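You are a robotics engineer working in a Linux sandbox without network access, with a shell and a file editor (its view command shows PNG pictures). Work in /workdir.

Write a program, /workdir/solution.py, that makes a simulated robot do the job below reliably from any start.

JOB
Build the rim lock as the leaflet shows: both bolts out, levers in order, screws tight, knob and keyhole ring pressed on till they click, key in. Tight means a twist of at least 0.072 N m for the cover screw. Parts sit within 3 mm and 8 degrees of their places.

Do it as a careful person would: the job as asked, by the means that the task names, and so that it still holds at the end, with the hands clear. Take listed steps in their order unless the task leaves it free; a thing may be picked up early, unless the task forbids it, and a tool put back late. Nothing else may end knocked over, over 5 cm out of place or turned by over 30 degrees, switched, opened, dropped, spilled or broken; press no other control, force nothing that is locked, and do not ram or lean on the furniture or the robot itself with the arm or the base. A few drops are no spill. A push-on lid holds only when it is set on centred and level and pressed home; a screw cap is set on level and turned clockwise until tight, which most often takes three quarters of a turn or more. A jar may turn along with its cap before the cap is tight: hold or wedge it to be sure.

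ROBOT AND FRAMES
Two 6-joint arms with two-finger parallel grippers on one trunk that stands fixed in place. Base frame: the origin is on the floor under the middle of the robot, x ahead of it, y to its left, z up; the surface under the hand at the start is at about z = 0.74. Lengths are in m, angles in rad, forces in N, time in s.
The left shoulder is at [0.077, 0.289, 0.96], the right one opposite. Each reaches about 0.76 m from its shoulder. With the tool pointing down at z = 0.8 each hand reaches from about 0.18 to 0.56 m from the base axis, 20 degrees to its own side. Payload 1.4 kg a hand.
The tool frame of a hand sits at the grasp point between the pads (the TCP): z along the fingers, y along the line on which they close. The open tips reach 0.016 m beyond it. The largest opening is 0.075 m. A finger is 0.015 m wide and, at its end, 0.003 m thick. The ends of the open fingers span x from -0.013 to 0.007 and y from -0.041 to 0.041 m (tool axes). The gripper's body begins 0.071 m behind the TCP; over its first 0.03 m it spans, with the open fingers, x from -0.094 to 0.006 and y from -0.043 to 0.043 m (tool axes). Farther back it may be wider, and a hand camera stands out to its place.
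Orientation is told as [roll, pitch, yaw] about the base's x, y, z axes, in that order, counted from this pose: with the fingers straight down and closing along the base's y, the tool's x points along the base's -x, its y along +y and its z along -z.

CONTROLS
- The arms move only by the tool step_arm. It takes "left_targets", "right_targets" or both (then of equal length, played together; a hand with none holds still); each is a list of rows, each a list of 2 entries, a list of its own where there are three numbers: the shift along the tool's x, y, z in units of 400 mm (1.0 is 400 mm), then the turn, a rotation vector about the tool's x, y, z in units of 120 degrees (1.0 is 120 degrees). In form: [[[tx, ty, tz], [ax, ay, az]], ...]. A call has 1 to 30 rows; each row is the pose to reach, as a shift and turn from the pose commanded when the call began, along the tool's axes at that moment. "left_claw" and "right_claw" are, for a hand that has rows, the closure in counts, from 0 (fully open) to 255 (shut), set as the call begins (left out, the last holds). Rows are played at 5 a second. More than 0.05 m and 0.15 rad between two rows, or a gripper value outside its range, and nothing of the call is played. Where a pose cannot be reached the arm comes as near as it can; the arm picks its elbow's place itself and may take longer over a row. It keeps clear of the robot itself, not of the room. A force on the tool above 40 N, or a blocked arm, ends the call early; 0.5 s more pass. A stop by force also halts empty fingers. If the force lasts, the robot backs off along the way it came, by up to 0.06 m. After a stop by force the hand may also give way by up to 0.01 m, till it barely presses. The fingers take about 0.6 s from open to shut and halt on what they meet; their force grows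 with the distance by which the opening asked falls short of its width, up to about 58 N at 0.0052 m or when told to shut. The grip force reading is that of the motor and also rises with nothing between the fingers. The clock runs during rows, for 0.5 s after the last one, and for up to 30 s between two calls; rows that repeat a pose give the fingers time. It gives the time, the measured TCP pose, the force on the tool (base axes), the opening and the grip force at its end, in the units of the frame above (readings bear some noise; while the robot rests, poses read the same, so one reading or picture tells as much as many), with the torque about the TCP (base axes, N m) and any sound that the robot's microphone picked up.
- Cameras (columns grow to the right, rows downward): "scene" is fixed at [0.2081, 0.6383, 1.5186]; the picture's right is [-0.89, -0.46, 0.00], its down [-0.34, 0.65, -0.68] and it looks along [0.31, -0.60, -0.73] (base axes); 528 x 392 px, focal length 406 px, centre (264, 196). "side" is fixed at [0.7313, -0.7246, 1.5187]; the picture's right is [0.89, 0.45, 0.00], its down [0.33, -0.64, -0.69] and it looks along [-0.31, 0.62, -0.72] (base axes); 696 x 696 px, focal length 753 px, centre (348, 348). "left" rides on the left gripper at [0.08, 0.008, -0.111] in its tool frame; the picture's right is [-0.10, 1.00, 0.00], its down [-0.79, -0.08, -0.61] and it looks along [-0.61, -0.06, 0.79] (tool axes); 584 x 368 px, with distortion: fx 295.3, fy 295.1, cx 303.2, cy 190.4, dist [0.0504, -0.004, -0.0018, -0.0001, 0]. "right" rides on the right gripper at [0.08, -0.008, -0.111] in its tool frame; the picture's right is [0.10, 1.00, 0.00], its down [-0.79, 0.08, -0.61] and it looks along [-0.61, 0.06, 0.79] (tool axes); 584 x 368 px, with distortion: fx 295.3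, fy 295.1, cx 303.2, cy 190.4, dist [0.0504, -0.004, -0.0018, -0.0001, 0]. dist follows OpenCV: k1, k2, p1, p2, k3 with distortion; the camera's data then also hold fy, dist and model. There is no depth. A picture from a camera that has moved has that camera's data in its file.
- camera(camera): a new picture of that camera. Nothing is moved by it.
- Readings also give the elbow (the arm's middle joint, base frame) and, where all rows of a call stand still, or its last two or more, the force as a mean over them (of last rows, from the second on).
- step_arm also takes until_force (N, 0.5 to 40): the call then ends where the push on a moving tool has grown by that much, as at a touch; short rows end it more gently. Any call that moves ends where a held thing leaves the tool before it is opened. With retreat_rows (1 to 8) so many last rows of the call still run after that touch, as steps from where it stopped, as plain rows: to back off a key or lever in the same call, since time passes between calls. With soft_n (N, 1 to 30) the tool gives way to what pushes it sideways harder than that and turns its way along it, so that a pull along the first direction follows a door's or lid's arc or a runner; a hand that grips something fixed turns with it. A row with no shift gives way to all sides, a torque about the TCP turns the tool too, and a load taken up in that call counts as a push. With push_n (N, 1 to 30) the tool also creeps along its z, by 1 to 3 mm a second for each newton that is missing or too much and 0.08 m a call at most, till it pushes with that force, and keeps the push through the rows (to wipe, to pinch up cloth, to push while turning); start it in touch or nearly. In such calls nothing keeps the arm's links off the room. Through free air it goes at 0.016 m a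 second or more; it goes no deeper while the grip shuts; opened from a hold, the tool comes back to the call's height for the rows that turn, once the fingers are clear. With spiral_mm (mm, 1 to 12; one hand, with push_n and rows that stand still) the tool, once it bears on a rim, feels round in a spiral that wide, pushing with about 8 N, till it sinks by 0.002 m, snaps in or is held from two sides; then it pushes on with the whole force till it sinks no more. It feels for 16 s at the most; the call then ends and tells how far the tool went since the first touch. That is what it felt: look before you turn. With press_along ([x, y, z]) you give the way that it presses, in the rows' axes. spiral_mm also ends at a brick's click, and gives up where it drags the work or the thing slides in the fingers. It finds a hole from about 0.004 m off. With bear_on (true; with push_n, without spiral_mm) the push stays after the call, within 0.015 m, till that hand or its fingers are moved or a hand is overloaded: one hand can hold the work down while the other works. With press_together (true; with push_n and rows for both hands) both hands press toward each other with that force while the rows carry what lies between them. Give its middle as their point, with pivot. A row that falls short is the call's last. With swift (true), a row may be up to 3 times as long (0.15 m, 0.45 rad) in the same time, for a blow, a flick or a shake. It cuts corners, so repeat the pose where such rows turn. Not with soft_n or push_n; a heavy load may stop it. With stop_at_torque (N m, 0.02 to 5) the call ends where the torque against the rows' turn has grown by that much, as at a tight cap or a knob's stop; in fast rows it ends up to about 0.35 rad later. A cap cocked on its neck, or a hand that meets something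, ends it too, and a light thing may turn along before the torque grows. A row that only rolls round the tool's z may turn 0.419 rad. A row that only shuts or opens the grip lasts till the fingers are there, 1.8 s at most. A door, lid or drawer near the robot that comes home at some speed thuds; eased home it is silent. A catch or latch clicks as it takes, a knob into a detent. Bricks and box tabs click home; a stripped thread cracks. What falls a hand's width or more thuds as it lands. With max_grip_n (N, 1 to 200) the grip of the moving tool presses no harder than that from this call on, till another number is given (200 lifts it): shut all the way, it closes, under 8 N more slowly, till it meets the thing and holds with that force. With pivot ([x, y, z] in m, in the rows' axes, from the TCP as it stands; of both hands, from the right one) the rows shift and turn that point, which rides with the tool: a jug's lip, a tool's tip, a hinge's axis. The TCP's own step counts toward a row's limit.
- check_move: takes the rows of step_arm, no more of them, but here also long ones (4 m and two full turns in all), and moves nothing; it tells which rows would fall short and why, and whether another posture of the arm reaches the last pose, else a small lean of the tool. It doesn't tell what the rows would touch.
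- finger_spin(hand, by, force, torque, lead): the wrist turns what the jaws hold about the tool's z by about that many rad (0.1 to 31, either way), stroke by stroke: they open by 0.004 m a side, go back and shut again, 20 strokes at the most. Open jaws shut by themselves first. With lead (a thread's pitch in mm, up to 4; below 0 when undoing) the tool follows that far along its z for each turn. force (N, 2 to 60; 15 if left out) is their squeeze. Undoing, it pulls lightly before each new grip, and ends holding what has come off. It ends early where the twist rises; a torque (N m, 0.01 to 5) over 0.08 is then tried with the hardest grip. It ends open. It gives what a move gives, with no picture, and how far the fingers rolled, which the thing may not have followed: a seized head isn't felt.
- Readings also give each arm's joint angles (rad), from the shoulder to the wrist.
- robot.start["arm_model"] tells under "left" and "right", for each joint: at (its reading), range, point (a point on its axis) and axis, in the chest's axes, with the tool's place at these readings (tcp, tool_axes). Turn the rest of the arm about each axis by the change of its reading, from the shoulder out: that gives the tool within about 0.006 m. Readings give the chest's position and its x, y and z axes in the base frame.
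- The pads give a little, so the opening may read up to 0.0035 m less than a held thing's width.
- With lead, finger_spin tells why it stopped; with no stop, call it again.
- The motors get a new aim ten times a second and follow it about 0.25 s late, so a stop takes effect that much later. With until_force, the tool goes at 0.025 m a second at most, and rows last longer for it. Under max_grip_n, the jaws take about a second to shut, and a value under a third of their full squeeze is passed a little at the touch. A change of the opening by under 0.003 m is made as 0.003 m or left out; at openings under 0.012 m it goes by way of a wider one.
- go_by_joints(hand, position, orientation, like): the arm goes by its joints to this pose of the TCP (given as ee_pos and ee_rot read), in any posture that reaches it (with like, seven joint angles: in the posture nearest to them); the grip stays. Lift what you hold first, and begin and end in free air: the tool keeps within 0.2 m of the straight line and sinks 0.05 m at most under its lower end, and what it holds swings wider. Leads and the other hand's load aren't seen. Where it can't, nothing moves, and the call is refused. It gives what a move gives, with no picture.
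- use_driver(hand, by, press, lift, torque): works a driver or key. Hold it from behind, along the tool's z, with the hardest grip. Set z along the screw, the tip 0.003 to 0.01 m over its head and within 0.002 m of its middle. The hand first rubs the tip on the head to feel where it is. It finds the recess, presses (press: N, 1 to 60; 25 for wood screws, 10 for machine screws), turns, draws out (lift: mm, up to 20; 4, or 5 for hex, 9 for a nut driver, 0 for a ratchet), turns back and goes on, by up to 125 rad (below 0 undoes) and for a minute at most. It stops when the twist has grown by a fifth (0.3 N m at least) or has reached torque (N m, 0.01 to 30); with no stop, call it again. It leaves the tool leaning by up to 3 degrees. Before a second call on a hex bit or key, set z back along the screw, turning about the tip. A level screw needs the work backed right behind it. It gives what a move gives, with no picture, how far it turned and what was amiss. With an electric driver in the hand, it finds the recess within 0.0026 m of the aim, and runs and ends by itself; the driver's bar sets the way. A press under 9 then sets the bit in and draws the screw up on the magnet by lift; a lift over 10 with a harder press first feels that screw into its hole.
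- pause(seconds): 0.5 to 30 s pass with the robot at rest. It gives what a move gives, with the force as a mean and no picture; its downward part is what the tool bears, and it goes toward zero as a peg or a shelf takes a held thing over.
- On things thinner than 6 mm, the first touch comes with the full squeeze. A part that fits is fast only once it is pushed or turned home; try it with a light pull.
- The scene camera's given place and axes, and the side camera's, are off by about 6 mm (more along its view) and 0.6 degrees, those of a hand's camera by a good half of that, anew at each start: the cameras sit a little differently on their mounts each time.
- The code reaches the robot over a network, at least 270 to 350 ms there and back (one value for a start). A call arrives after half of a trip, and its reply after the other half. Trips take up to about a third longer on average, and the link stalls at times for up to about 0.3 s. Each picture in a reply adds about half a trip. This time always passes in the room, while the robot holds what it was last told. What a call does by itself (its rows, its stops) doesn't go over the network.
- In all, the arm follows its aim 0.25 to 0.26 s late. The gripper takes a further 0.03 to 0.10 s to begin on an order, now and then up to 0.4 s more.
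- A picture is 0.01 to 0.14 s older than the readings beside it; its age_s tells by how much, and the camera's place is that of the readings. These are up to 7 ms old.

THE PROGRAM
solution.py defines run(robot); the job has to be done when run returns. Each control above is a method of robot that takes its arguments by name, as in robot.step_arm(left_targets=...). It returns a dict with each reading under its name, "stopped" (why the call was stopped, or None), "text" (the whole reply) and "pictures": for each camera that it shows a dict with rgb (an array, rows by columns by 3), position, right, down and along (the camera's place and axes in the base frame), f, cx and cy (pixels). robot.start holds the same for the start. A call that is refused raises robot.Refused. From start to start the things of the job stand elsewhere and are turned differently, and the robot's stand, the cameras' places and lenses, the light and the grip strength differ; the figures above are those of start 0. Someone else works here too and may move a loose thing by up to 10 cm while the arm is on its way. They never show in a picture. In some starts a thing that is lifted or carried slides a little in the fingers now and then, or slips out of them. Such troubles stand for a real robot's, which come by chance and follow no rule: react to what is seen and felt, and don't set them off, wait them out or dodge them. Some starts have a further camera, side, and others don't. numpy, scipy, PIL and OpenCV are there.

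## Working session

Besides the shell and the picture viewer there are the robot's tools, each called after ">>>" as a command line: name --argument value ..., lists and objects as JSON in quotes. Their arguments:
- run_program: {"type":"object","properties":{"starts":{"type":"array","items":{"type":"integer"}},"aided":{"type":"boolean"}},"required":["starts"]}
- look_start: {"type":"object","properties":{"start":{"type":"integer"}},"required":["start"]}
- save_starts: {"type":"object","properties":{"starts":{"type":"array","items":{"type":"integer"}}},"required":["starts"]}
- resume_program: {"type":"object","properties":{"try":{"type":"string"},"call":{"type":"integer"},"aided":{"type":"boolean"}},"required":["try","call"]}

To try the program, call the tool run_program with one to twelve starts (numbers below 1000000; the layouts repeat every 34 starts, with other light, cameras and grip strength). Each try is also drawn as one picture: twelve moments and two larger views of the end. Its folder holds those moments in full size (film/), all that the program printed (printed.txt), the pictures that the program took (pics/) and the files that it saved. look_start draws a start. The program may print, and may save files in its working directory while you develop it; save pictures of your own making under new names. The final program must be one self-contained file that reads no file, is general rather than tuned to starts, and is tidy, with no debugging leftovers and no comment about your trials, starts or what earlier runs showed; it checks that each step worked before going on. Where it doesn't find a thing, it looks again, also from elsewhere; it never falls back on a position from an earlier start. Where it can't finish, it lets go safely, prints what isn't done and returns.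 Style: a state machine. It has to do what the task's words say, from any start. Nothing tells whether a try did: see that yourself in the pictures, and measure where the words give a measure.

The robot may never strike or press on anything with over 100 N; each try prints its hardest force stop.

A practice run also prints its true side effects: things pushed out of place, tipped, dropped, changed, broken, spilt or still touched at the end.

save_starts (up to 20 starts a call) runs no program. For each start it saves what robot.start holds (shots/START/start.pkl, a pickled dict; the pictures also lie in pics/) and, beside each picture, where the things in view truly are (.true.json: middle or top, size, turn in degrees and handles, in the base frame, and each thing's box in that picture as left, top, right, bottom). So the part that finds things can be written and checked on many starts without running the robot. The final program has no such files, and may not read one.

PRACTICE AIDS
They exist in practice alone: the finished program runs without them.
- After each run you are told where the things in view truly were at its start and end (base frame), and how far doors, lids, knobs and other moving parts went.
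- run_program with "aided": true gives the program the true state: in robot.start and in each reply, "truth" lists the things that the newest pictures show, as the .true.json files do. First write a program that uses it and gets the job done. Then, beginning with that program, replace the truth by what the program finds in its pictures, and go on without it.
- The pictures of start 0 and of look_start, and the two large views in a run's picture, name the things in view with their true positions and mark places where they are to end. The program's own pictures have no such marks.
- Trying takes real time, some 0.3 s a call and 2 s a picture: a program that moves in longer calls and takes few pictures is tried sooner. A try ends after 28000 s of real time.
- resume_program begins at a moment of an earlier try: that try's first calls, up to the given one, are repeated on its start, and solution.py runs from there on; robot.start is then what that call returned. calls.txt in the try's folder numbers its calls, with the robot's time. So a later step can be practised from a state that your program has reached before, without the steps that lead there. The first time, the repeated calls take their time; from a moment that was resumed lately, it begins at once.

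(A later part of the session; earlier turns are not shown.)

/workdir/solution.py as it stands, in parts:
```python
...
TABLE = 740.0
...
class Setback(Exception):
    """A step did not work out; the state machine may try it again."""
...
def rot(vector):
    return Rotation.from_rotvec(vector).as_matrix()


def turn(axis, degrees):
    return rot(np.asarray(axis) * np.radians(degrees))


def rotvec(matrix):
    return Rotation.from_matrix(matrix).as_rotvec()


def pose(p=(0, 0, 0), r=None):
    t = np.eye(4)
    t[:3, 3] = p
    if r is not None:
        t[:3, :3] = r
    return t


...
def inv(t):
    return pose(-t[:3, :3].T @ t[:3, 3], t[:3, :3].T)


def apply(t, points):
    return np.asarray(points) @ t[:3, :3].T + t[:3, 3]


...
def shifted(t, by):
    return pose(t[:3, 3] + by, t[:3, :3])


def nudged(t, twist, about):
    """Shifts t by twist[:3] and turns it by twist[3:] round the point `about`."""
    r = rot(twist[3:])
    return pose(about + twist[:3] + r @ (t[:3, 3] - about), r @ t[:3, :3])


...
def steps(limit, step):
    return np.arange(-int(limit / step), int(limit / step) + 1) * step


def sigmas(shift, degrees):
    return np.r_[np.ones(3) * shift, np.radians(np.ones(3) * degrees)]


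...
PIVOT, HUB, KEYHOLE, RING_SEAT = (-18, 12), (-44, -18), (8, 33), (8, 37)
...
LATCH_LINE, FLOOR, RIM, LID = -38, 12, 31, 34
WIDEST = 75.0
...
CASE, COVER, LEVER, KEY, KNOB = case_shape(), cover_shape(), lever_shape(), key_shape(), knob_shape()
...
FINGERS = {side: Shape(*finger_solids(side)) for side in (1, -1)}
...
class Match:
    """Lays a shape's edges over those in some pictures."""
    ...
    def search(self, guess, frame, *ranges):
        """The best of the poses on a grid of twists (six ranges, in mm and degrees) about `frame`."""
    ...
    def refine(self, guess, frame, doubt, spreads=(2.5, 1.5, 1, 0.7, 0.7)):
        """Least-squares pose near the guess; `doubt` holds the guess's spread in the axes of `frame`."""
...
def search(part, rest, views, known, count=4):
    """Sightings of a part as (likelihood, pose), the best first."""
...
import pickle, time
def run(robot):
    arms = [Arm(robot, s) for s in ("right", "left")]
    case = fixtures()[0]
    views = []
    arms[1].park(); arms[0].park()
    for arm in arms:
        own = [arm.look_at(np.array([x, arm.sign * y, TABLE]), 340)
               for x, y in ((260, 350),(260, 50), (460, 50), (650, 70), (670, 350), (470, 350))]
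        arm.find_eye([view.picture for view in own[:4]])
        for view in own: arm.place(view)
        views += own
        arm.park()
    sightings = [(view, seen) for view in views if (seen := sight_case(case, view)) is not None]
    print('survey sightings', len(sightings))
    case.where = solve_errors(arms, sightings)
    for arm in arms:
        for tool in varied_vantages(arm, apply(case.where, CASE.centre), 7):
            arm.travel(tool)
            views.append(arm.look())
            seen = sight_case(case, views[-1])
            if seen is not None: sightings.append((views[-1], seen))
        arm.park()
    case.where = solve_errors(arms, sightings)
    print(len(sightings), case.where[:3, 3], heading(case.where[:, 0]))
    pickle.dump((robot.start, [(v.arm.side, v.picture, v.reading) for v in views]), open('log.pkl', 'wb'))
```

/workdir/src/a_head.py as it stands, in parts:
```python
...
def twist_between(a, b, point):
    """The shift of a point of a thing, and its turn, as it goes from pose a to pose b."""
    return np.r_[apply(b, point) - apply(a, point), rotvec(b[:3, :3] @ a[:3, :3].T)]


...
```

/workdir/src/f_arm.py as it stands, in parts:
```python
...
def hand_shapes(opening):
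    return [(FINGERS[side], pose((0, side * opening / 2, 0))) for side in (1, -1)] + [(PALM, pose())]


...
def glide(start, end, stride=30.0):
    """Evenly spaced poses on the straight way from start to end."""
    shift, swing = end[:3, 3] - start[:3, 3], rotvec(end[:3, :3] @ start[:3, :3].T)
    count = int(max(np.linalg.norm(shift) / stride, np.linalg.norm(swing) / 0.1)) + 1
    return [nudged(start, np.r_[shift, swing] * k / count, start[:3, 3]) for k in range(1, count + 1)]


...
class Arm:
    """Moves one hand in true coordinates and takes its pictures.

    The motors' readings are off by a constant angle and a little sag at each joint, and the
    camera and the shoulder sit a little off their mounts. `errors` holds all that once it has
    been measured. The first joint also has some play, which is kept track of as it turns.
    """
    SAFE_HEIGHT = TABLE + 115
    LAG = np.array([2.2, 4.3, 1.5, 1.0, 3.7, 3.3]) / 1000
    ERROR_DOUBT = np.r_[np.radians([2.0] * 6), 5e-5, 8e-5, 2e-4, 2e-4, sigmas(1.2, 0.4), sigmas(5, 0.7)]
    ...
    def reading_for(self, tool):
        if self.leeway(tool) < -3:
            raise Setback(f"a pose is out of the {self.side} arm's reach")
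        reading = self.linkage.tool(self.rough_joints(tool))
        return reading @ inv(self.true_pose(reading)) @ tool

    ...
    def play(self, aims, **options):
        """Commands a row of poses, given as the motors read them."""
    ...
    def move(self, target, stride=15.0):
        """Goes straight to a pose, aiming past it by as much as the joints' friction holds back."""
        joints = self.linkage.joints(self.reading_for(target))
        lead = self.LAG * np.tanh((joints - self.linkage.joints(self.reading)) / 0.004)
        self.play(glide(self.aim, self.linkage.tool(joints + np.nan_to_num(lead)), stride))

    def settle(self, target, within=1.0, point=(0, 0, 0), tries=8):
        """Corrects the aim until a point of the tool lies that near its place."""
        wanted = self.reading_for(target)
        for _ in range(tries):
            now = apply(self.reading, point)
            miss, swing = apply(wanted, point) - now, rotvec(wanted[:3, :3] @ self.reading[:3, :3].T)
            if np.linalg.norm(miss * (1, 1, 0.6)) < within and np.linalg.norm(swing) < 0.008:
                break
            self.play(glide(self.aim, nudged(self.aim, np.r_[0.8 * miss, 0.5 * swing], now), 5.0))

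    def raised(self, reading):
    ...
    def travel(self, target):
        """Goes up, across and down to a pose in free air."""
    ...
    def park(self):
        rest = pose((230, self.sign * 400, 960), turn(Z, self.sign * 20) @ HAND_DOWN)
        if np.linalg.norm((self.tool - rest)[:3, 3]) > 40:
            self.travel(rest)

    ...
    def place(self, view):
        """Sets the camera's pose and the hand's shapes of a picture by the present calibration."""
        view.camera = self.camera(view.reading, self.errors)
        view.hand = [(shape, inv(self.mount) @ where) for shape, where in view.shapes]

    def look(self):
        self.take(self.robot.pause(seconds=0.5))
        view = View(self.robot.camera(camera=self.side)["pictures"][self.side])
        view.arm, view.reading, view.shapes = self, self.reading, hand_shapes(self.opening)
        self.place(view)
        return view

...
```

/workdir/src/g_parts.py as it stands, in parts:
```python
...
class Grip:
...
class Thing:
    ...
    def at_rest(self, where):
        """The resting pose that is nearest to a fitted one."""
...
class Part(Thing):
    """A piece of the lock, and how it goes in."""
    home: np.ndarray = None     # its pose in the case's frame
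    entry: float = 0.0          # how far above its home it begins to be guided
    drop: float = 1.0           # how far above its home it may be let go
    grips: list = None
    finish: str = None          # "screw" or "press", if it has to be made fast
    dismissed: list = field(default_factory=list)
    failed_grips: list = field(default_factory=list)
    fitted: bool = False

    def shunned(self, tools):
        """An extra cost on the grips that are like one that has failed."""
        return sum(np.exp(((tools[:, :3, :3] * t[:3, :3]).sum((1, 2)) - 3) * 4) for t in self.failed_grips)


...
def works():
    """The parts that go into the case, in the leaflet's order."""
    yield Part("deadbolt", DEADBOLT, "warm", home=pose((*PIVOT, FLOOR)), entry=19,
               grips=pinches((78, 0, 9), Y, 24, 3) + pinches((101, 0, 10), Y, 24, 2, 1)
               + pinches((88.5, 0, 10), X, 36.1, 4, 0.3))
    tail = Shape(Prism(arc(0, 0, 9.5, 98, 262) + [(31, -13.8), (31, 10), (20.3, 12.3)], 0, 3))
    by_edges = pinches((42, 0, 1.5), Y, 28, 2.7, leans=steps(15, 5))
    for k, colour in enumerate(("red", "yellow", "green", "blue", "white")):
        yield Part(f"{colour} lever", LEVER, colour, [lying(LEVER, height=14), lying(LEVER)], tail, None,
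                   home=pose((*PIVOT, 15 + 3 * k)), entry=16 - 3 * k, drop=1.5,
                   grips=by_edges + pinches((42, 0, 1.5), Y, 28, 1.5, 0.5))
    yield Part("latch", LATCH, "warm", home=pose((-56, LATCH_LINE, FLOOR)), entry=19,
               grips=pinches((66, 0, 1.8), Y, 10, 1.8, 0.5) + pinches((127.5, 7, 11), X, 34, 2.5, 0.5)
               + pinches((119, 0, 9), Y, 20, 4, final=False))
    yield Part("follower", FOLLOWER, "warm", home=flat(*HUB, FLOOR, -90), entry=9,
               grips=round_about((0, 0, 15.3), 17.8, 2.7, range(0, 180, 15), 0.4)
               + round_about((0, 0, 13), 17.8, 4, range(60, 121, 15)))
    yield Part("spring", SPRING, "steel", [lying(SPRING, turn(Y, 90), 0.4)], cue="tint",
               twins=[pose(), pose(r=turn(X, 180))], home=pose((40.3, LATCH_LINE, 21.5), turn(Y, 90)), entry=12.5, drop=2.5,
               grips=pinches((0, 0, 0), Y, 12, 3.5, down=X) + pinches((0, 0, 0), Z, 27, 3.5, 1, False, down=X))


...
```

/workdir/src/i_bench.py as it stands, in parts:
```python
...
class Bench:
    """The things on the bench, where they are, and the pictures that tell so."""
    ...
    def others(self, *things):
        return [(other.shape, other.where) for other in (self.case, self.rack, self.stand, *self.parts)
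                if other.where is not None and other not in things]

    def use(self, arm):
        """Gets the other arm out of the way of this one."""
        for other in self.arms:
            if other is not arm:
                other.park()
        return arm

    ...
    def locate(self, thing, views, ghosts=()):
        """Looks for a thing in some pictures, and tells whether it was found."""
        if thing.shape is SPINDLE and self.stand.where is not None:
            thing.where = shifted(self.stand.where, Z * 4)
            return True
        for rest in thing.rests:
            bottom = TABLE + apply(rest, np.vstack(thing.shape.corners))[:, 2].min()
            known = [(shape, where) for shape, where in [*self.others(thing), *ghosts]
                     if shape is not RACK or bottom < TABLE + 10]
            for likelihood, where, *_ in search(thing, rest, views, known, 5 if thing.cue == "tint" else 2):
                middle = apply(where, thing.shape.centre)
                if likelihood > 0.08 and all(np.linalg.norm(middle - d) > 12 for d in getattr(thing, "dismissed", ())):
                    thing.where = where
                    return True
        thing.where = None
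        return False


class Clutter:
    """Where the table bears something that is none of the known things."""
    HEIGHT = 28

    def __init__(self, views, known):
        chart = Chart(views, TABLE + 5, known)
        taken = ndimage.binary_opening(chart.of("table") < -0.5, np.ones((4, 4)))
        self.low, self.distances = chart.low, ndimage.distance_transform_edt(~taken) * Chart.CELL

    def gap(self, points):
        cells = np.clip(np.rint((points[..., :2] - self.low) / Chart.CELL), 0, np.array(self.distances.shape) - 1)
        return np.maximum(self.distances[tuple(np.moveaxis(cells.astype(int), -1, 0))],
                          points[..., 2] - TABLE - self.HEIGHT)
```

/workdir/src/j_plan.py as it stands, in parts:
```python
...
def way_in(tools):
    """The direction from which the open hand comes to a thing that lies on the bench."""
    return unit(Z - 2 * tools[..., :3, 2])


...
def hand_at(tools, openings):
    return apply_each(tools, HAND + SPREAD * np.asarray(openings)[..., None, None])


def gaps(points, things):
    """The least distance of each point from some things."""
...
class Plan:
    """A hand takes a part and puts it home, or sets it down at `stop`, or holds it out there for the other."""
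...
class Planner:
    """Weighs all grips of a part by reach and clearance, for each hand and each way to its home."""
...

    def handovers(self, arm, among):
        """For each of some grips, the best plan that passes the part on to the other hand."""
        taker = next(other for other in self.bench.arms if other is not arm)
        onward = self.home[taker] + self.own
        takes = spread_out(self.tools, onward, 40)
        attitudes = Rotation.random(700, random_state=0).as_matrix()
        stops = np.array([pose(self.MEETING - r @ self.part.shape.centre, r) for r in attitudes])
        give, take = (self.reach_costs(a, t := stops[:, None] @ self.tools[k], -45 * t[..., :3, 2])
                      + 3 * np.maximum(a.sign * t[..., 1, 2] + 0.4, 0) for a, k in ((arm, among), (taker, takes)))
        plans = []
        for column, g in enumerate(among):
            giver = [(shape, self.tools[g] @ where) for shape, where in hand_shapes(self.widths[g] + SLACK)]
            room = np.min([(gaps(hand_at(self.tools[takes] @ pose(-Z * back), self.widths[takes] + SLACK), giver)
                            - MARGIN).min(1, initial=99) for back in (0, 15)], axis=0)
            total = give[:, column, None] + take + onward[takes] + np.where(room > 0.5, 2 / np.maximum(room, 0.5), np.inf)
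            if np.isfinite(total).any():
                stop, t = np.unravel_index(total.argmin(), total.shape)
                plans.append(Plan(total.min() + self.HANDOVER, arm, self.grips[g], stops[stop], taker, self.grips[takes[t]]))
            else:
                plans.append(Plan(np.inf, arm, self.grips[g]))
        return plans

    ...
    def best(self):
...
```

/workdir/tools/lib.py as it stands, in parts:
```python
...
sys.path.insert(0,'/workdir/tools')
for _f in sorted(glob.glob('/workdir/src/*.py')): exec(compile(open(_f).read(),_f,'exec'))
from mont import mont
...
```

```bash
cd /workdir; python3 - <<'E'
import re
s=open('src/f_arm.py').read()
s=s.replace('''    def settle(self, target, within=1.0, point=(0, 0, 0), tries=8):
        """Corrects the aim until a point of the tool lies that near its place."""
        wanted = self.reading_for(target)
        for _ in range(tries):
            now = apply(self.reading, point)
            miss, swing = apply(wanted, point) - now, rotvec(wanted[:3, :3] @ self.reading[:3, :3].T)
            if np.linalg.norm(miss * (1, 1, 0.6)) < within and np.linalg.norm(swing) < 0.008:
                break
            self.play(glide(self.aim, nudged(self.aim, np.r_[0.8 * miss, 0.5 * swing], now), 5.0))
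''','''    def nudge(self, twist, point):
        """Shifts the aim, and turns it about a point of the tool."""
        self.play(glide(self.aim, nudged(self.aim, twist, apply(self.aim, point)), 5.0))

    def settle(self, target, within=1.0, point=(0, 0, 0), tries=8):
        """Goes to a pose and corrects the aim until a point of the tool lies that near its place."""
        self.move(target)
        for _ in range(tries):
            miss = twist_between(self.tool, target, point)
            if np.linalg.norm(miss[:3] * (1, 1, 0.6)) < within and np.linalg.norm(miss[3:]) < 0.01:
                break
            self.nudge(miss * (0.8, 0.8, 0.8, 0.5, 0.5, 0.5), point)

    def strain(self, point):
        """How far the aim lies beyond where a point of the tool has got to."""
        return apply(self.aim, point) - apply(self.reading, point)
''')
open('src/f_arm.py','w').write(s)
s=open('src/g_parts.py').read()
s=s.replace('''    drop: float = 1.0           # how far above its home it may be let go
''','''    drop: float = 1.0           # how far above its home it may be let go
    tip: tuple = (0, 0, 0)      # the point of it that has the least room going in
''')
s=s.replace('''home=pose((-56, LATCH_LINE, FLOOR)), entry=19,''','''home=pose((-55.5, LATCH_LINE, FLOOR)), entry=19, tip=(85, 0, 0),''')
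s=s.replace('''home=pose((*PIVOT, FLOOR)), entry=19,''','''home=pose((*PIVOT, FLOOR)), entry=19, tip=(30, 0, 0),''')
s=s.replace('''home=pose((40.3, LATCH_LINE, 21.5)''','''home=pose((40.5, LATCH_LINE, 21.5)''')
open('src/g_parts.py','w').write(s)
E
cat > src/k_hold.py <<'E'


# ---------------------------------------------------------------- a part in a hand

def clipped(vector, length):
    return vector * min(1.0, length / (np.linalg.norm(vector) + 1e-9))


def track(match, guess, frame, doubt, *ranges):
    """Score and pose of a thing that most likely lies at the guess, but may have moved within the ranges."""
    near = match.refine(guess, frame, doubt, (1.5, 1, 0.7, 0.7))
    far = match.refine(match.search(guess, frame, *ranges), frame, 3 * doubt, (1.5, 1, 0.7, 0.7))
    stayed, moved_off = match.score(near), match.score(far)
    return (moved_off, far) if moved_off > 1.1 * stayed + 0.01 else (stayed, near)


class Hold:
    """A part between the fingers of one hand."""
    PRELOAD, SIDE_LOAD = 4.0, 5.0
    SEEK = np.array([turn(Z, 137.5 * k)[:2, 0] * 0.6 * np.sqrt(k) for k in range(24)])

    def __init__(self, bench, arm, part, grip, where):
        """Shuts the fingers on a part that is at `where`."""
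        self.bench, self.arm, self.part, self.grip = bench, arm, part, grip
        off = inv(arm.tool) @ where @ grip.tool
        self.in_hand = pose(off[:3, 3] * (1, 0, 1), rot(rotvec(off[:3, :3]) * Y)) @ inv(grip.tool)
        arm.set_opening(0)

    @property
    def where(self):
        return self.arm.tool @ self.in_hand

    @property
    def firm(self):
        return max(self.grip.width - 4.5, 0.6) < self.arm.opening < self.grip.width + 2

    def tool_for(self, where):
        return where @ inv(self.in_hand)

    def inspect(self, view):
        """Measures how the part sits in the fingers."""
        tool = self.arm.tool
        match = Match([view], self.part.shape, self.bench.others(self.part), self.part.cue)
        score, where = track(match, self.where, tool @ pose(Z * 10), sigmas((0.8, 0.4, 0.5), (0.7, 1.5, 1.5)),
                             steps(6, 1), steps(1, 1), steps(6, 2), [0], steps(12, 2), steps(2, 2))
        self.in_hand = inv(tool) @ where
        self.arm.load = apply(self.in_hand, self.part.shape.skin)
        return score

    def bring(self, where, within):
        self.arm.settle(self.tool_for(where), within, apply(self.in_hand, self.part.tip))

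    def lower(self, goal):
        """Lets the part down lightly to a pose. Where it comes to rest too high, it feels for the way in."""
        arm, tip, goal = self.arm, apply(self.in_hand, self.part.tip), self.tool_for(goal)
        slack, tried, before = arm.strain(tip), 0, np.inf
        while (miss := twist_between(arm.tool, goal, tip))[2] < -0.6:
            strain = arm.strain(tip) - slack
            tried += before + miss[2] < 0.5 and strain[2] < 1 - self.PRELOAD
            before = -miss[2]
            if tried == len(self.SEEK):
                break
            sideways = clipped(strain[:2] + 0.8 * (miss[:2] + self.SEEK[tried]), self.SIDE_LOAD)
            downward = max(-self.PRELOAD, strain[2] + miss[2] - 0.5)
            arm.nudge(np.r_[np.r_[sideways, downward] - strain, 0.3 * miss[3:]], tip)
        strain = arm.strain(tip) - slack
        if np.linalg.norm(strain) > 2.5:
            arm.nudge(np.r_[-0.6 * strain, 0, 0, 0], tip)
        return miss[2] > -1.5

    def let_go(self, way):
        """Opens the fingers as far as there is room, and takes them away."""
        arm = self.arm
        self.part.where = self.where
        openings = np.minimum(self.grip.width + np.arange(RELEASE, 12, 1.5), WIDEST)
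        room = gaps(hand_at(arm.tool[None], openings), self.bench.others(self.part)).min(1)
        arm.set_opening(openings[np.argmax(np.minimum(room, (openings - self.grip.width) / 2))])
        arm.load = np.zeros((0, 3))
        arm.move(shifted(arm.tool, way), 8.0)
E
cat > src/l_job.py <<'E'


# ---------------------------------------------------------------- the job

class Job:
    """The state machine. Each state is a method that returns the next one, or None at the end."""

    def __init__(self, robot):
        self.bench = Bench([Arm(robot, side) for side in ("right", "left")])
        self.part = self.plan = self.hold = None

    def survey(self):
        for arm in self.bench.arms:
            arm.park()
        self.bench.survey()
        return self.next_part

    def next_part(self):
        self.part = next((part for part in self.bench.parts if not part.fitted), None)
        return self.choose if self.part else self.finish

    def choose(self):
        self.plan = Planner(self.bench, self.part).best()
        return self.pick

    def confirm(self, view):
        part = self.part
        score, part.where = fit_lying(part, part.where, [view], self.bench.others(part), 4, 6)
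        return score

    def pick(self):
        arm, part, grip = self.bench.use(self.plan.arm), self.part, self.plan.grip
        way = way_in(part.where @ grip.tool)
        arm.set_opening(grip.width + SLACK + 6)
        arm.travel(shifted(part.where @ grip.tool, 45 * way))
        self.confirm(arm.look())
        arm.set_opening(grip.width + SLACK)
        arm.settle(shifted(part.where @ grip.tool, 16 * way), 1.5)
        self.confirm(arm.look())
        tool = part.where @ grip.tool
        arm.settle(tool, 0.8)
        if hand_at(tool, grip.width)[:, 2].min() < TABLE + 1:
            arm.nudge(np.r_[0, 0, -2, 0, 0, 0], Z * 16)
        self.hold = Hold(self.bench, arm, part, grip, part.where)
        if not self.hold.firm:
            raise Setback(f"the fingers missed the {part.name}")
        self.hold.inspect(arm.look())
        arm.move(shifted(arm.tool, 45 * Z), 8.0)
        self.hold.inspect(arm.look())
        return self.fit if self.plan.stop is None else self.hand_over if self.plan.taker else self.set_down

    def set_down(self):
        hold, stop = self.hold, self.plan.stop
        hold.arm.travel(hold.tool_for(shifted(stop, 35 * Z)))
        hold.inspect(hold.arm.look())
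        hold.bring(shifted(stop, 6 * Z), 2.0)
        hold.lower(shifted(stop, 0.3 * Z))
        hold.let_go(40 * way_in(hold.arm.tool))
        self.hold = None
        self.part.where = self.part.at_rest(self.part.where)
        self.confirm(hold.arm.look())
        return self.choose

    def hand_over(self):
        giving, taker, grip, part = self.hold, self.plan.taker, self.plan.taker_grip, self.part
        giver = giving.arm
        giver.travel(giving.tool_for(self.plan.stop))
        giving.inspect(giver.look())
        taker.set_opening(grip.width + SLACK)
        where = giving.where
        taker.travel(where @ grip.tool @ pose(-45 * Z))
        fingers = [(shape, giver.tool @ place) for shape, place in hand_shapes(giver.opening)]
        for back in (18, 0):
            match = Match([taker.look()], part.shape, fingers, part.cue)
            frame = pose(apply(where, part.shape.centre), taker.tool[:3, :3])
            _, where = track(match, where, frame, sigmas(1.2, 1), steps(5, 1), steps(5, 1), [0], [0], [0], steps(3, 3))
            taker.settle(where @ grip.tool @ pose(-back * Z), 1.0)
        self.hold = Hold(self.bench, taker, part, grip, where)
        giving.let_go(-45 * giver.tool[:3, 2])
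        giver.park()
        self.hold.inspect(taker.look())
        return self.fit

    def fit(self):
        hold, part, bench = self.hold, self.part, self.bench
        arm, home = hold.arm, bench.case.where @ part.home
        arm.travel(hold.tool_for(shifted(home, Z * (part.entry + 18))))
        for height, within in ((7, 1.5), (2.5, 0.6)):
            view = arm.look()
            hold.inspect(view)
            home = bench.sight_lock(view, part, hold.where) @ part.home
            hold.bring(shifted(home, Z * (part.entry + height)), within)
        if not hold.lower(shifted(home, Z * part.drop)):
            raise Setback(f"the {part.name} would not go in")
        hold.let_go(Z * (part.entry + 22))
        self.hold = None
        part.where = bench.case.where @ part.home
        return self.check

    def check(self):
        arm, part = self.plan.taker or self.plan.arm, self.part
        view = arm.look()
        match = Match([view], part.shape, self.bench.others(part), part.cue)
        home = self.bench.sight_lock(view, part, part.where) @ part.home
        track(match, home, pose(apply(home, part.shape.centre)), sigmas((1, 1, 0.5), (1, 1, 2)),
              steps(6, 1), steps(6, 1), [0], [0], [0], steps(9, 3))
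        part.fitted = True
        return self.next_part

    def finish(self):
        for arm in self.bench.arms:
            arm.park()
E
python3 - <<'E'
s=open('/workdir/src/i_bench.py').read()
s=s.replace('''

class Clutter:''','''
    def sight_lock(self, view, part, where):
        """The case's pose as a close picture has it, with a part at `where` in the foreground."""
        case = self.case
        match = Match([view], CASE, [*self.others(case, part), (part.shape, where)])
        _, found = track(match, case.where, pose(case.middle), sigmas((1.5, 1.5, 0.6), (0.3, 0.3, 0.7)),
                         steps(6, 1), steps(6, 1), [0], [0], [0], steps(2, 1))
        return found


class Clutter:''')
open('/workdir/src/i_bench.py','w').write(s)
E
cat > dev/wrap.py <<'E'


# ================================================================ development wrapper
import pickle, time, io, os, traceback
exec(open('/workdir/dev/opts.py').read()) if False else None
class Tap:
    def __init__(s, robot, calls=0): s.r, s.start, s.calls, s.t, s.last = robot, robot.start, calls, 0.0, None
    def __getattr__(s, name):
        def call(**kw):
            out = getattr(s.r, name)(**kw); s.calls += 1; s.t = out.get('time', s.t); s.last = out
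            if out.get('stopped') or name in ('finger_spin',) or 'sound' in out.get('text', '').lower():
                say('   <%s %s> %s' % (name, {k: v for k, v in kw.items() if 'targets' not in k}, ' | '.join(l for l in out['text'].split('\n') if not l.startswith(('left_', 'right_', 'chest', 'time')))[:600]))
            return out
        return call
_LOG = open('log.txt', 'w'); _EV = open('events.pkl', 'wb'); _TAP = [None]; _JOB = [None]; _N = [0]
def say(*a):
    t = _TAP[0]; print('%4d %6.1f' % (t.calls, t.t), *a, file=_LOG, flush=True)
def f1(v): return '[' + ' '.join('%.1f' % x for x in v) + ']'
def tw(t): return f1(t[:3]) + f1(np.degrees(t[3:]))
def _name(shape): return next((k for k, v in globals().items() if v is shape), None)
def _vid(v):
    if not hasattr(v, 'vid'):
        v.vid = _N[0]; _N[0] += 1
        pickle.dump(('view', v.vid, dict(v.picture, rgb=cv2.imencode('.png', v.rgb)[1]), v.camera, v.arm.side, v.arm.opening, v.arm.mount, v.reading), _EV); _EV.flush()
    return v.vid
def _fit(kind, views, shape, others, guess, found, score):
    ids = [_vid(v) for v in views]
    pickle.dump(('fit', kind, ids, _name(shape), [(_name(s), w) for s, w in others], guess, found, score, _TAP[0].calls), _EV); _EV.flush()
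    say('   %s v%s %s score %.2f moved %s' % (kind, ids, _name(shape), score, tw(twist_between(guess, found, shape.centre))))
_track = track
def track(match, guess, *a):
    s, f = _track(match, guess, *a); _fit('track', match.views, match.shape, match.others, guess, f, s); return s, f
_fl = fit_lying
def fit_lying(part, guess, views, known, *a):
    s, f = _fl(part, guess, views, known, *a)
    if _JOB[0].part is not None and len(views) == 1: _fit('lying', views, part.shape, known, guess, f, s)
    return s, f
_nudge = Arm.nudge
def nudge(self, twist, point):
    a = apply(self.tool, point); _nudge(self, twist, point); h = _JOB[0].hold; extra = ''
    if h is not None and h.arm is self:
        extra = 'off home ' + tw(twist_between(_JOB[0].bench.case.where @ h.part.home, h.where, h.part.tip))
    say('      nudge', f1(twist[:3]), 'went', f1(apply(self.tool, point) - a), 'strain', f1(self.strain(point)), extra)
Arm.nudge = nudge
_settle = Arm.settle
def settle(self, target, within=1.0, point=(0, 0, 0), *a):
    _settle(self, target, within, point, *a); say('    settled', tw(twist_between(target, self.tool, point)))
Arm.settle = settle
_so = Arm.set_opening
def set_opening(self, width, *a):
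    t = self.tool; _so(self, width, *a); say('    opening %s %.1f -> %.1f' % (self.side, width, self.opening), 'tool went', f1((self.tool - t)[:3, 3]))
Arm.set_opening = set_opening
class Pk(pickle.Pickler):
    def persistent_id(s, o):
        if isinstance(o, Shape): return ('shape', _name(o) or _MARKS.get(id(o)) or next(k for k, v in FINGERS.items() if v is o))
        if isinstance(o, Tap): return ('robot', 0)
        if isinstance(o, type) and globals().get(o.__name__) is o: return ('class', o.__name__)
class Up(pickle.Unpickler):
    def persistent_load(s, p):
        if p[0] == 'robot': return _TAP[0]
        return FINGERS[p[1]] if p[1] in FINGERS else globals().get(p[1])
_MARKS = {}
KEEP = ('where', 'fitted', 'dismissed', 'failed_grips')
def snapshot(job, state):
    b = job.bench; things = [b.case, b.rack, b.stand, *b.parts]
    d = dict(start=dict(_TAP[0].start), state=state.__name__, part=job.part and job.part.name, calls=_TAP[0].calls,
             arms=[{k: v for k, v in vars(a).items() if k not in ('robot', 'linkage', 'reply')} for a in b.arms],
             things={t.name: {k: getattr(t, k) for k in KEEP if hasattr(t, k)} for t in things},
             bench={k: v for k, v in vars(b).items() if k in ('rounds',)}, clutter=b.clutter and vars(b.clutter))
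    d['start']['pictures'] = {k: dict(p, rgb=None) for k, p in d['start']['pictures'].items()}
    grip = lambda g: g and vars(g); side = lambda a: a and b.arms.index(a)
    if job.plan: p = job.plan; d['plan'] = (p.cost, side(p.arm), grip(p.grip), p.stop, side(p.taker), grip(p.taker_grip))
    if job.hold: h = job.hold; d['hold'] = (side(h.arm), grip(h.grip), {k: v for k, v in vars(h).items() if k not in ('bench', 'arm', 'part', 'grip')})
    os.makedirs('snap', exist_ok=True); pickle.dump(d, open('snap/%d.pkl' % d['calls'], 'wb'))
def restore(d, tap):
    tap.start, tap.calls = d['start'], d['calls']; job = Job(tap); b = job.bench
    for a, v in zip(b.arms, d['arms']): vars(a).update(v)
    for t in [b.case, b.rack, b.stand, *b.parts]: vars(t).update(d['things'][t.name])
    vars(b).update(d['bench'])
    if d['clutter']: b.clutter = Clutter.__new__(Clutter); vars(b.clutter).update(d['clutter'])
    job.part = d['part'] and b.named[d['part']]
    grip = lambda g: g and Grip(**g); arm = lambda k: None if k is None else b.arms[k]
    if 'plan' in d: p = d['plan']; job.plan = Plan(p[0], arm(p[1]), grip(p[2]), p[3], arm(p[4]), grip(p[5]))
    if 'hold' in d:
        h = job.hold = Hold.__new__(Hold); h.bench, h.arm, h.part, h.grip = b, arm(d['hold'][0]), job.part, grip(d['hold'][1]); vars(h).update(d['hold'][2])
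    return job, getattr(job, d['state'])
def run(robot):
    tap = _TAP[0] = Tap(robot); t0 = time.time()
    if RESUME: job, state = restore(pickle.loads(RESUME), tap)
    else: job = Job(tap); state = job.survey
    _JOB[0] = job
    if START_STATE: state = getattr(job, START_STATE)
    while state:
        snapshot(job, state); name = state.__name__
        if STOP(job, name): break
        say('==', name, job.part and job.part.name, '(real %.0f s, cpu %.0f s)' % (time.time() - t0, time.process_time()))
        try:
            state = job.step(state) if hasattr(job, 'step') else state()
        except Exception as e:
            say(traceback.format_exc()); print('EXC', name, job.part and job.part.name, repr(e)); break
        if name == 'choose' and job.plan:
            p = job.plan; tilt = lambda T: '%.0f°' % np.degrees(np.arccos(-T[2, 2]))
            say('   plan', p.arm.side, 'cost %.1f' % p.cost, 'width', p.grip.width, 'at', f1(job.part.middle), 'tilt', tilt(job.part.where @ p.grip.tool), 'handover' if p.taker else 'relay to ' + f1(p.stop[:3, 3]) if p.stop is not None else 'direct')
    print('calls', tap.calls, 'sim %.0f' % tap.t, 'real %.0f' % (time.time() - t0), 'fitted', sum(p.fitted for p in job.bench.parts))
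E
sed -i "/opts.py/d" dev/wrap.py
python3 - <<'E'
s=open('/workdir/dev/wrap.py').read()
a=s.index('class Pk('); b=s.index('KEEP =')
open('/workdir/dev/wrap.py','w').write(s[:a]+s[b:])
E
cat > tools/mk.py <<'E'
#!/usr/bin/env python3
"""mk.py [--resume RUN CALL] [--stop EXPR] [--state NAME] [--extra FILE]: builds the dev solution.py"""
import argparse,glob
p=argparse.ArgumentParser(); p.add_argument('--resume',nargs=2); p.add_argument('--stop',default='False'); p.add_argument('--state'); p.add_argument('--extra'); a=p.parse_args()
s=''.join(open(f).read() for f in sorted(glob.glob('/workdir/src/*.py')))
s=s.replace('\ndef run(robot):','\ndef final_run(robot):')+open('/workdir/dev/wrap.py').read()
s+='RESUME = %r\n'%(open(glob.glob('/workdir/runs/%s*/snap/%s.pkl'%tuple(a.resume))[0],'rb').read() if a.resume else None)
s+='START_STATE = %r\nSTOP = lambda job, state: %s\n'%(a.state,a.stop)
if a.extra: s+=open(a.extra).read()
compile(s,'solution.py','exec'); open('/workdir/solution.py','w').write(s); print(len(s))
E
chmod +x tools/mk.py; tools/mk.py --stop "state=='choose' and job.part.name=='yellow lever'"
```

```text
93263
```

>>> run_program --starts '[0,2,3,4]'

```text
start 0: the program ran to its end; ended at 206 s after 85 calls; force stops 0; side effects: none; picture: runs/013_start0/film.png
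truly, at the start (base frame, m): brass deadbolt middle [0.624, -0.116, 0.749], turned -144.0 degrees; red lock lever middle [0.497, 0.041, 0.755], turned -92.0 degrees; yellow lock lever middle [0.324, 0.048, 0.755], turned -92.0 degrees; green lock lever middle [0.555, 0.039, 0.755], turned -92.0 degrees; blue lock lever middle [0.44, 0.043, 0.755], turned -92.0 degrees; white lock lever middle [0.382, 0.046, 0.755], turned -92.0 degrees; bevelled brass bolt middle [0.292, -0.218, 0.748], turned -72.0 degrees; latch spring middle [0.378, -0.342, 0.746], turned 1.0 degrees; brass follower middle [0.33, -0.427, 0.749], turned -38.0 degrees; black lock cover middle [0.51, -0.391, 0.761], turned -26.0 degrees; square spindle middle [0.667, 0.173, 0.771], turned -72.0 degrees; brass knob rose middle [0.629, 0.359, 0.744], turned -6.0 degrees; long bit key middle [0.508, 0.262, 0.743], turned -180.0 degrees; cover screw middle [0.283, 0.326, 0.744], turned 142.0 degrees; cover screw middle [0.345, -0.135, 0.743], turned 165.0 degrees; white china knob middle [0.519, 0.356, 0.764], turned -110.0 degrees
truly, at the end (base frame, m): brass deadbolt middle [0.624, -0.116, 0.749], turned -144.0 degrees; red lock lever middle [0.497, 0.041, 0.755], turned -92.0 degrees; yellow lock lever middle [0.324, 0.048, 0.755], turned -92.0 degrees; green lock lever middle [0.555, 0.039, 0.755], turned -92.0 degrees; blue lock lever middle [0.44, 0.043, 0.755], turned -92.0 degrees; white lock lever middle [0.382, 0.046, 0.755], turned -92.0 degrees; bevelled brass bolt middle [0.292, -0.218, 0.748], turned -72.0 degrees; latch spring middle [0.378, -0.342, 0.746], turned 1.0 degrees; brass follower middle [0.33, -0.427, 0.749], turned -38.0 degrees; black lock cover middle [0.51, -0.391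, 0.761], turned -26.0 degrees; square spindle middle [0.667, 0.173, 0.771], turned -72.0 degrees; brass knob rose middle [0.629, 0.359, 0.744], turned -6.0 degrees; long bit key middle [0.508, 0.262, 0.743], turned -180.0 degrees; cover screw middle [0.283, 0.326, 0.744], turned 142.0 degrees; cover screw middle [0.345, -0.135, 0.743], turned 165.0 degrees; white china knob middle [0.519, 0.356, 0.764], turned -110.0 degrees
EXC choose deadbolt Setback('no hand can bring the deadbolt home from where it lies')
calls 85 sim 205 real 353 fitted 0

start 2: the program ran to its end; ended at 372 s after 185 calls; force stops 0; side effects: rim lever red is still touched; picture: runs/013_start2/film.png
truly, at the start (base frame, m): brass deadbolt middle [0.266, -0.032, 0.749], turned 1.0 degrees; red lock lever middle [0.514, 0.075, 0.755], turned -91.0 degrees; yellow lock lever middle [0.34, 0.077, 0.755], turned -91.0 degrees; green lock lever middle [0.572, 0.075, 0.755], turned -91.0 degrees; blue lock lever middle [0.456, 0.076, 0.755], turned -91.0 degrees; white lock lever middle [0.398, 0.076, 0.755], turned -91.0 degrees; bevelled brass bolt middle [0.397, -0.353, 0.748], turned -175.0 degrees; latch spring middle [0.252, -0.124, 0.746], turned -26.0 degrees; brass follower middle [0.265, -0.324, 0.749], turned -168.0 degrees; black lock cover middle [0.551, -0.23, 0.761], turned -91.0 degrees; square spindle middle [0.509, 0.216, 0.771], turned -93.0 degrees; brass knob rose middle [0.654, 0.21, 0.744], turned -20.0 degrees; long bit key middle [0.389, 0.185, 0.743], turned 100.0 degrees; cover screw middle [0.587, 0.18, 0.744], turned -48.0 degrees; cover screw middle [0.227, 0.064, 0.743], turned 3.0 degrees; white china knob middle [0.34, 0.34, 0.764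], turned -140.0 degrees
truly, at the end (base frame, m): brass deadbolt middle [0.403, -0.069, 0.761], turned -90.0 degrees; red lock lever middle [0.403, -0.089, 0.772], turned -90.0 degrees; yellow lock lever middle [0.34, 0.077, 0.755], turned -91.0 degrees; green lock lever middle [0.572, 0.075, 0.755], turned -91.0 degrees; blue lock lever middle [0.456, 0.076, 0.755], turned -91.0 degrees; white lock lever middle [0.398, 0.076, 0.755], turned -91.0 degrees; bevelled brass bolt middle [0.397, -0.353, 0.748], turned -175.0 degrees; latch spring middle [0.252, -0.124, 0.746], turned -26.0 degrees; brass follower middle [0.265, -0.324, 0.749], turned -168.0 degrees; black lock cover middle [0.551, -0.23, 0.761], turned -91.0 degrees; square spindle middle [0.509, 0.216, 0.771], turned -93.0 degrees; brass knob rose middle [0.654, 0.21, 0.744], turned -20.0 degrees; long bit key middle [0.389, 0.185, 0.743], turned 100.0 degrees; white china knob middle [0.34, 0.34, 0.764], turned -140.0 degrees; brass keyhole ring middle [0.246, -0.208, 0.744], turned -36.0 degrees; rim lock body middle [0.415, -0.1, 0.762], turned -90.0 degrees
EXC fit red lever Setback('the red lever would not go in')
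calls 185 sim 372 real 585 fitted 1

start 3: the program ran to its end; ended at 397 s after 199 calls; force stops 0; side effects: none; picture: runs/013_start3/film.png
truly, at the start (base frame, m): brass deadbolt middle [0.269, -0.391, 0.749], turned 41.0 degrees; red lock lever middle [0.503, 0.04, 0.755], turned -90.0 degrees; yellow lock lever middle [0.329, 0.04, 0.755], turned -90.0 degrees; green lock lever middle [0.561, 0.04, 0.755], turned -90.0 degrees; blue lock lever middle [0.445, 0.04, 0.755], turned -90.0 degrees; white lock lever middle [0.387, 0.04, 0.755], turned -90.0 degrees; bevelled brass bolt middle [0.262, -0.28, 0.748], turned 9.0 degrees; latch spring middle [0.264, -0.194, 0.746], turned -27.0 degrees; brass follower middle [0.434, -0.474, 0.749], turned 102.0 degrees; black lock cover middle [0.534, -0.311, 0.761], turned 175.0 degrees; square spindle middle [0.419, 0.213, 0.771], turned -124.0 degrees; brass knob rose middle [0.293, -0.113, 0.744], turned -136.0 degrees; long bit key middle [0.561, -0.067, 0.743], turned -4.0 degrees; cover screw middle [0.264, 0.068, 0.743], turned 124.0 degrees; cover screw middle [0.646, 0.178, 0.744], turned 65.0 degrees; white china knob middle [0.286, 0.333, 0.764], turned -150.0 degrees
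truly, at the end (base frame, m): brass deadbolt middle [0.404, -0.119, 0.761], turned -90.0 degrees; red lock lever middle [0.403, -0.14, 0.756], turned -90.0 degrees; yellow lock lever middle [0.329, 0.04, 0.755], turned -90.0 degrees; green lock lever middle [0.561, 0.04, 0.755], turned -90.0 degrees; blue lock lever middle [0.445, 0.04, 0.755], turned -90.0 degrees; white lock lever middle [0.387, 0.04, 0.755], turned -90.0 degrees; bevelled brass bolt middle [0.262, -0.28, 0.748], turned 9.0 degrees; latch spring middle [0.264, -0.194, 0.746], turned -27.0 degrees; brass follower middle [0.434, -0.474, 0.749], turned 102.0 degrees; black lock cover middle [0.534, -0.311, 0.761], turned 175.0 degrees; square spindle middle [0.419, 0.213, 0.771], turned -124.0 degrees; brass knob rose middle [0.293, -0.113, 0.744], turned -136.0 degrees; long bit key middle [0.561, -0.067, 0.743], turned -4.0 degrees; cover screw middle [0.264, 0.068, 0.743], turned 124.0 degrees; white china knob middle [0.286, 0.333, 0.764], turned -150.0 degrees; brass keyhole ring middle [0.544, -0.169, 0.744], turned 113.0 degrees
calls 199 sim 397 real 580 fitted 2

start 4: the program ran to its end; ended at 415 s after 210 calls; force stops 0; side effects: none; picture: runs/013_start4/film.png
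truly, at the start (base frame, m): brass deadbolt middle [0.574, -0.011, 0.749], turned 84.0 degrees; red lock lever middle [0.442, 0.097, 0.755], turned -92.0 degrees; yellow lock lever middle [0.269, 0.102, 0.755], turned -92.0 degrees; green lock lever middle [0.5, 0.095, 0.755], turned -92.0 degrees; blue lock lever middle [0.385, 0.099, 0.755], turned -92.0 degrees; white lock lever middle [0.327, 0.1, 0.755], turned -92.0 degrees; bevelled brass bolt middle [0.222, -0.039, 0.748], turned 136.0 degrees; latch spring middle [0.23, -0.291, 0.746], turned 86.0 degrees; brass follower middle [0.208, -0.134, 0.749], turned -178.0 degrees; black lock cover middle [0.343, -0.276, 0.755], turned 111.0 degrees; square spindle middle [0.427, 0.24, 0.771], turned -84.0 degrees; brass knob rose middle [0.617, 0.341, 0.744], turned -118.0 degrees; long bit key middle [0.47, 0.454, 0.743], turned 141.0 degrees; cover screw middle [0.244, 0.209, 0.744], turned -162.0 degrees; cover screw middle [0.471, -0.031, 0.743], turned 163.0 degrees; white china knob middle [0.24, 0.311, 0.764], turned -13.0 degrees
truly, at the end (base frame, m): brass deadbolt middle [0.236, 0.027, 0.752], turned 136.0 degrees; red lock lever middle [0.442, 0.097, 0.755], turned -92.0 degrees; yellow lock lever middle [0.269, 0.102, 0.755], turned -92.0 degrees; green lock lever middle [0.5, 0.095, 0.755], turned -92.0 degrees; blue lock lever middle [0.385, 0.099, 0.755], turned -92.0 degrees; white lock lever middle [0.327, 0.1, 0.755], turned -92.0 degrees; bevelled brass bolt middle [0.222, -0.039, 0.748], turned 136.0 degrees; latch spring middle [0.23, -0.291, 0.746], turned 86.0 degrees; brass follower middle [0.208, -0.134, 0.749], turned -178.0 degrees; black lock cover middle [0.343, -0.276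, 0.755], turned 111.0 degrees; square spindle middle [0.427, 0.24, 0.771], turned -84.0 degrees; brass knob rose middle [0.617, 0.341, 0.744], turned -118.0 degrees; long bit key middle [0.47, 0.454, 0.743], turned 141.0 degrees; cover screw middle [0.244, 0.209, 0.744], turned -162.0 degrees; cover screw middle [0.471, -0.031, 0.743], turned 163.0 degrees; white china knob middle [0.24, 0.311, 0.764], turned -13.0 degrees
EXC pick deadbolt Setback('the fingers missed the deadbolt')
calls 210 sim 415 real 551 fitted 0
```

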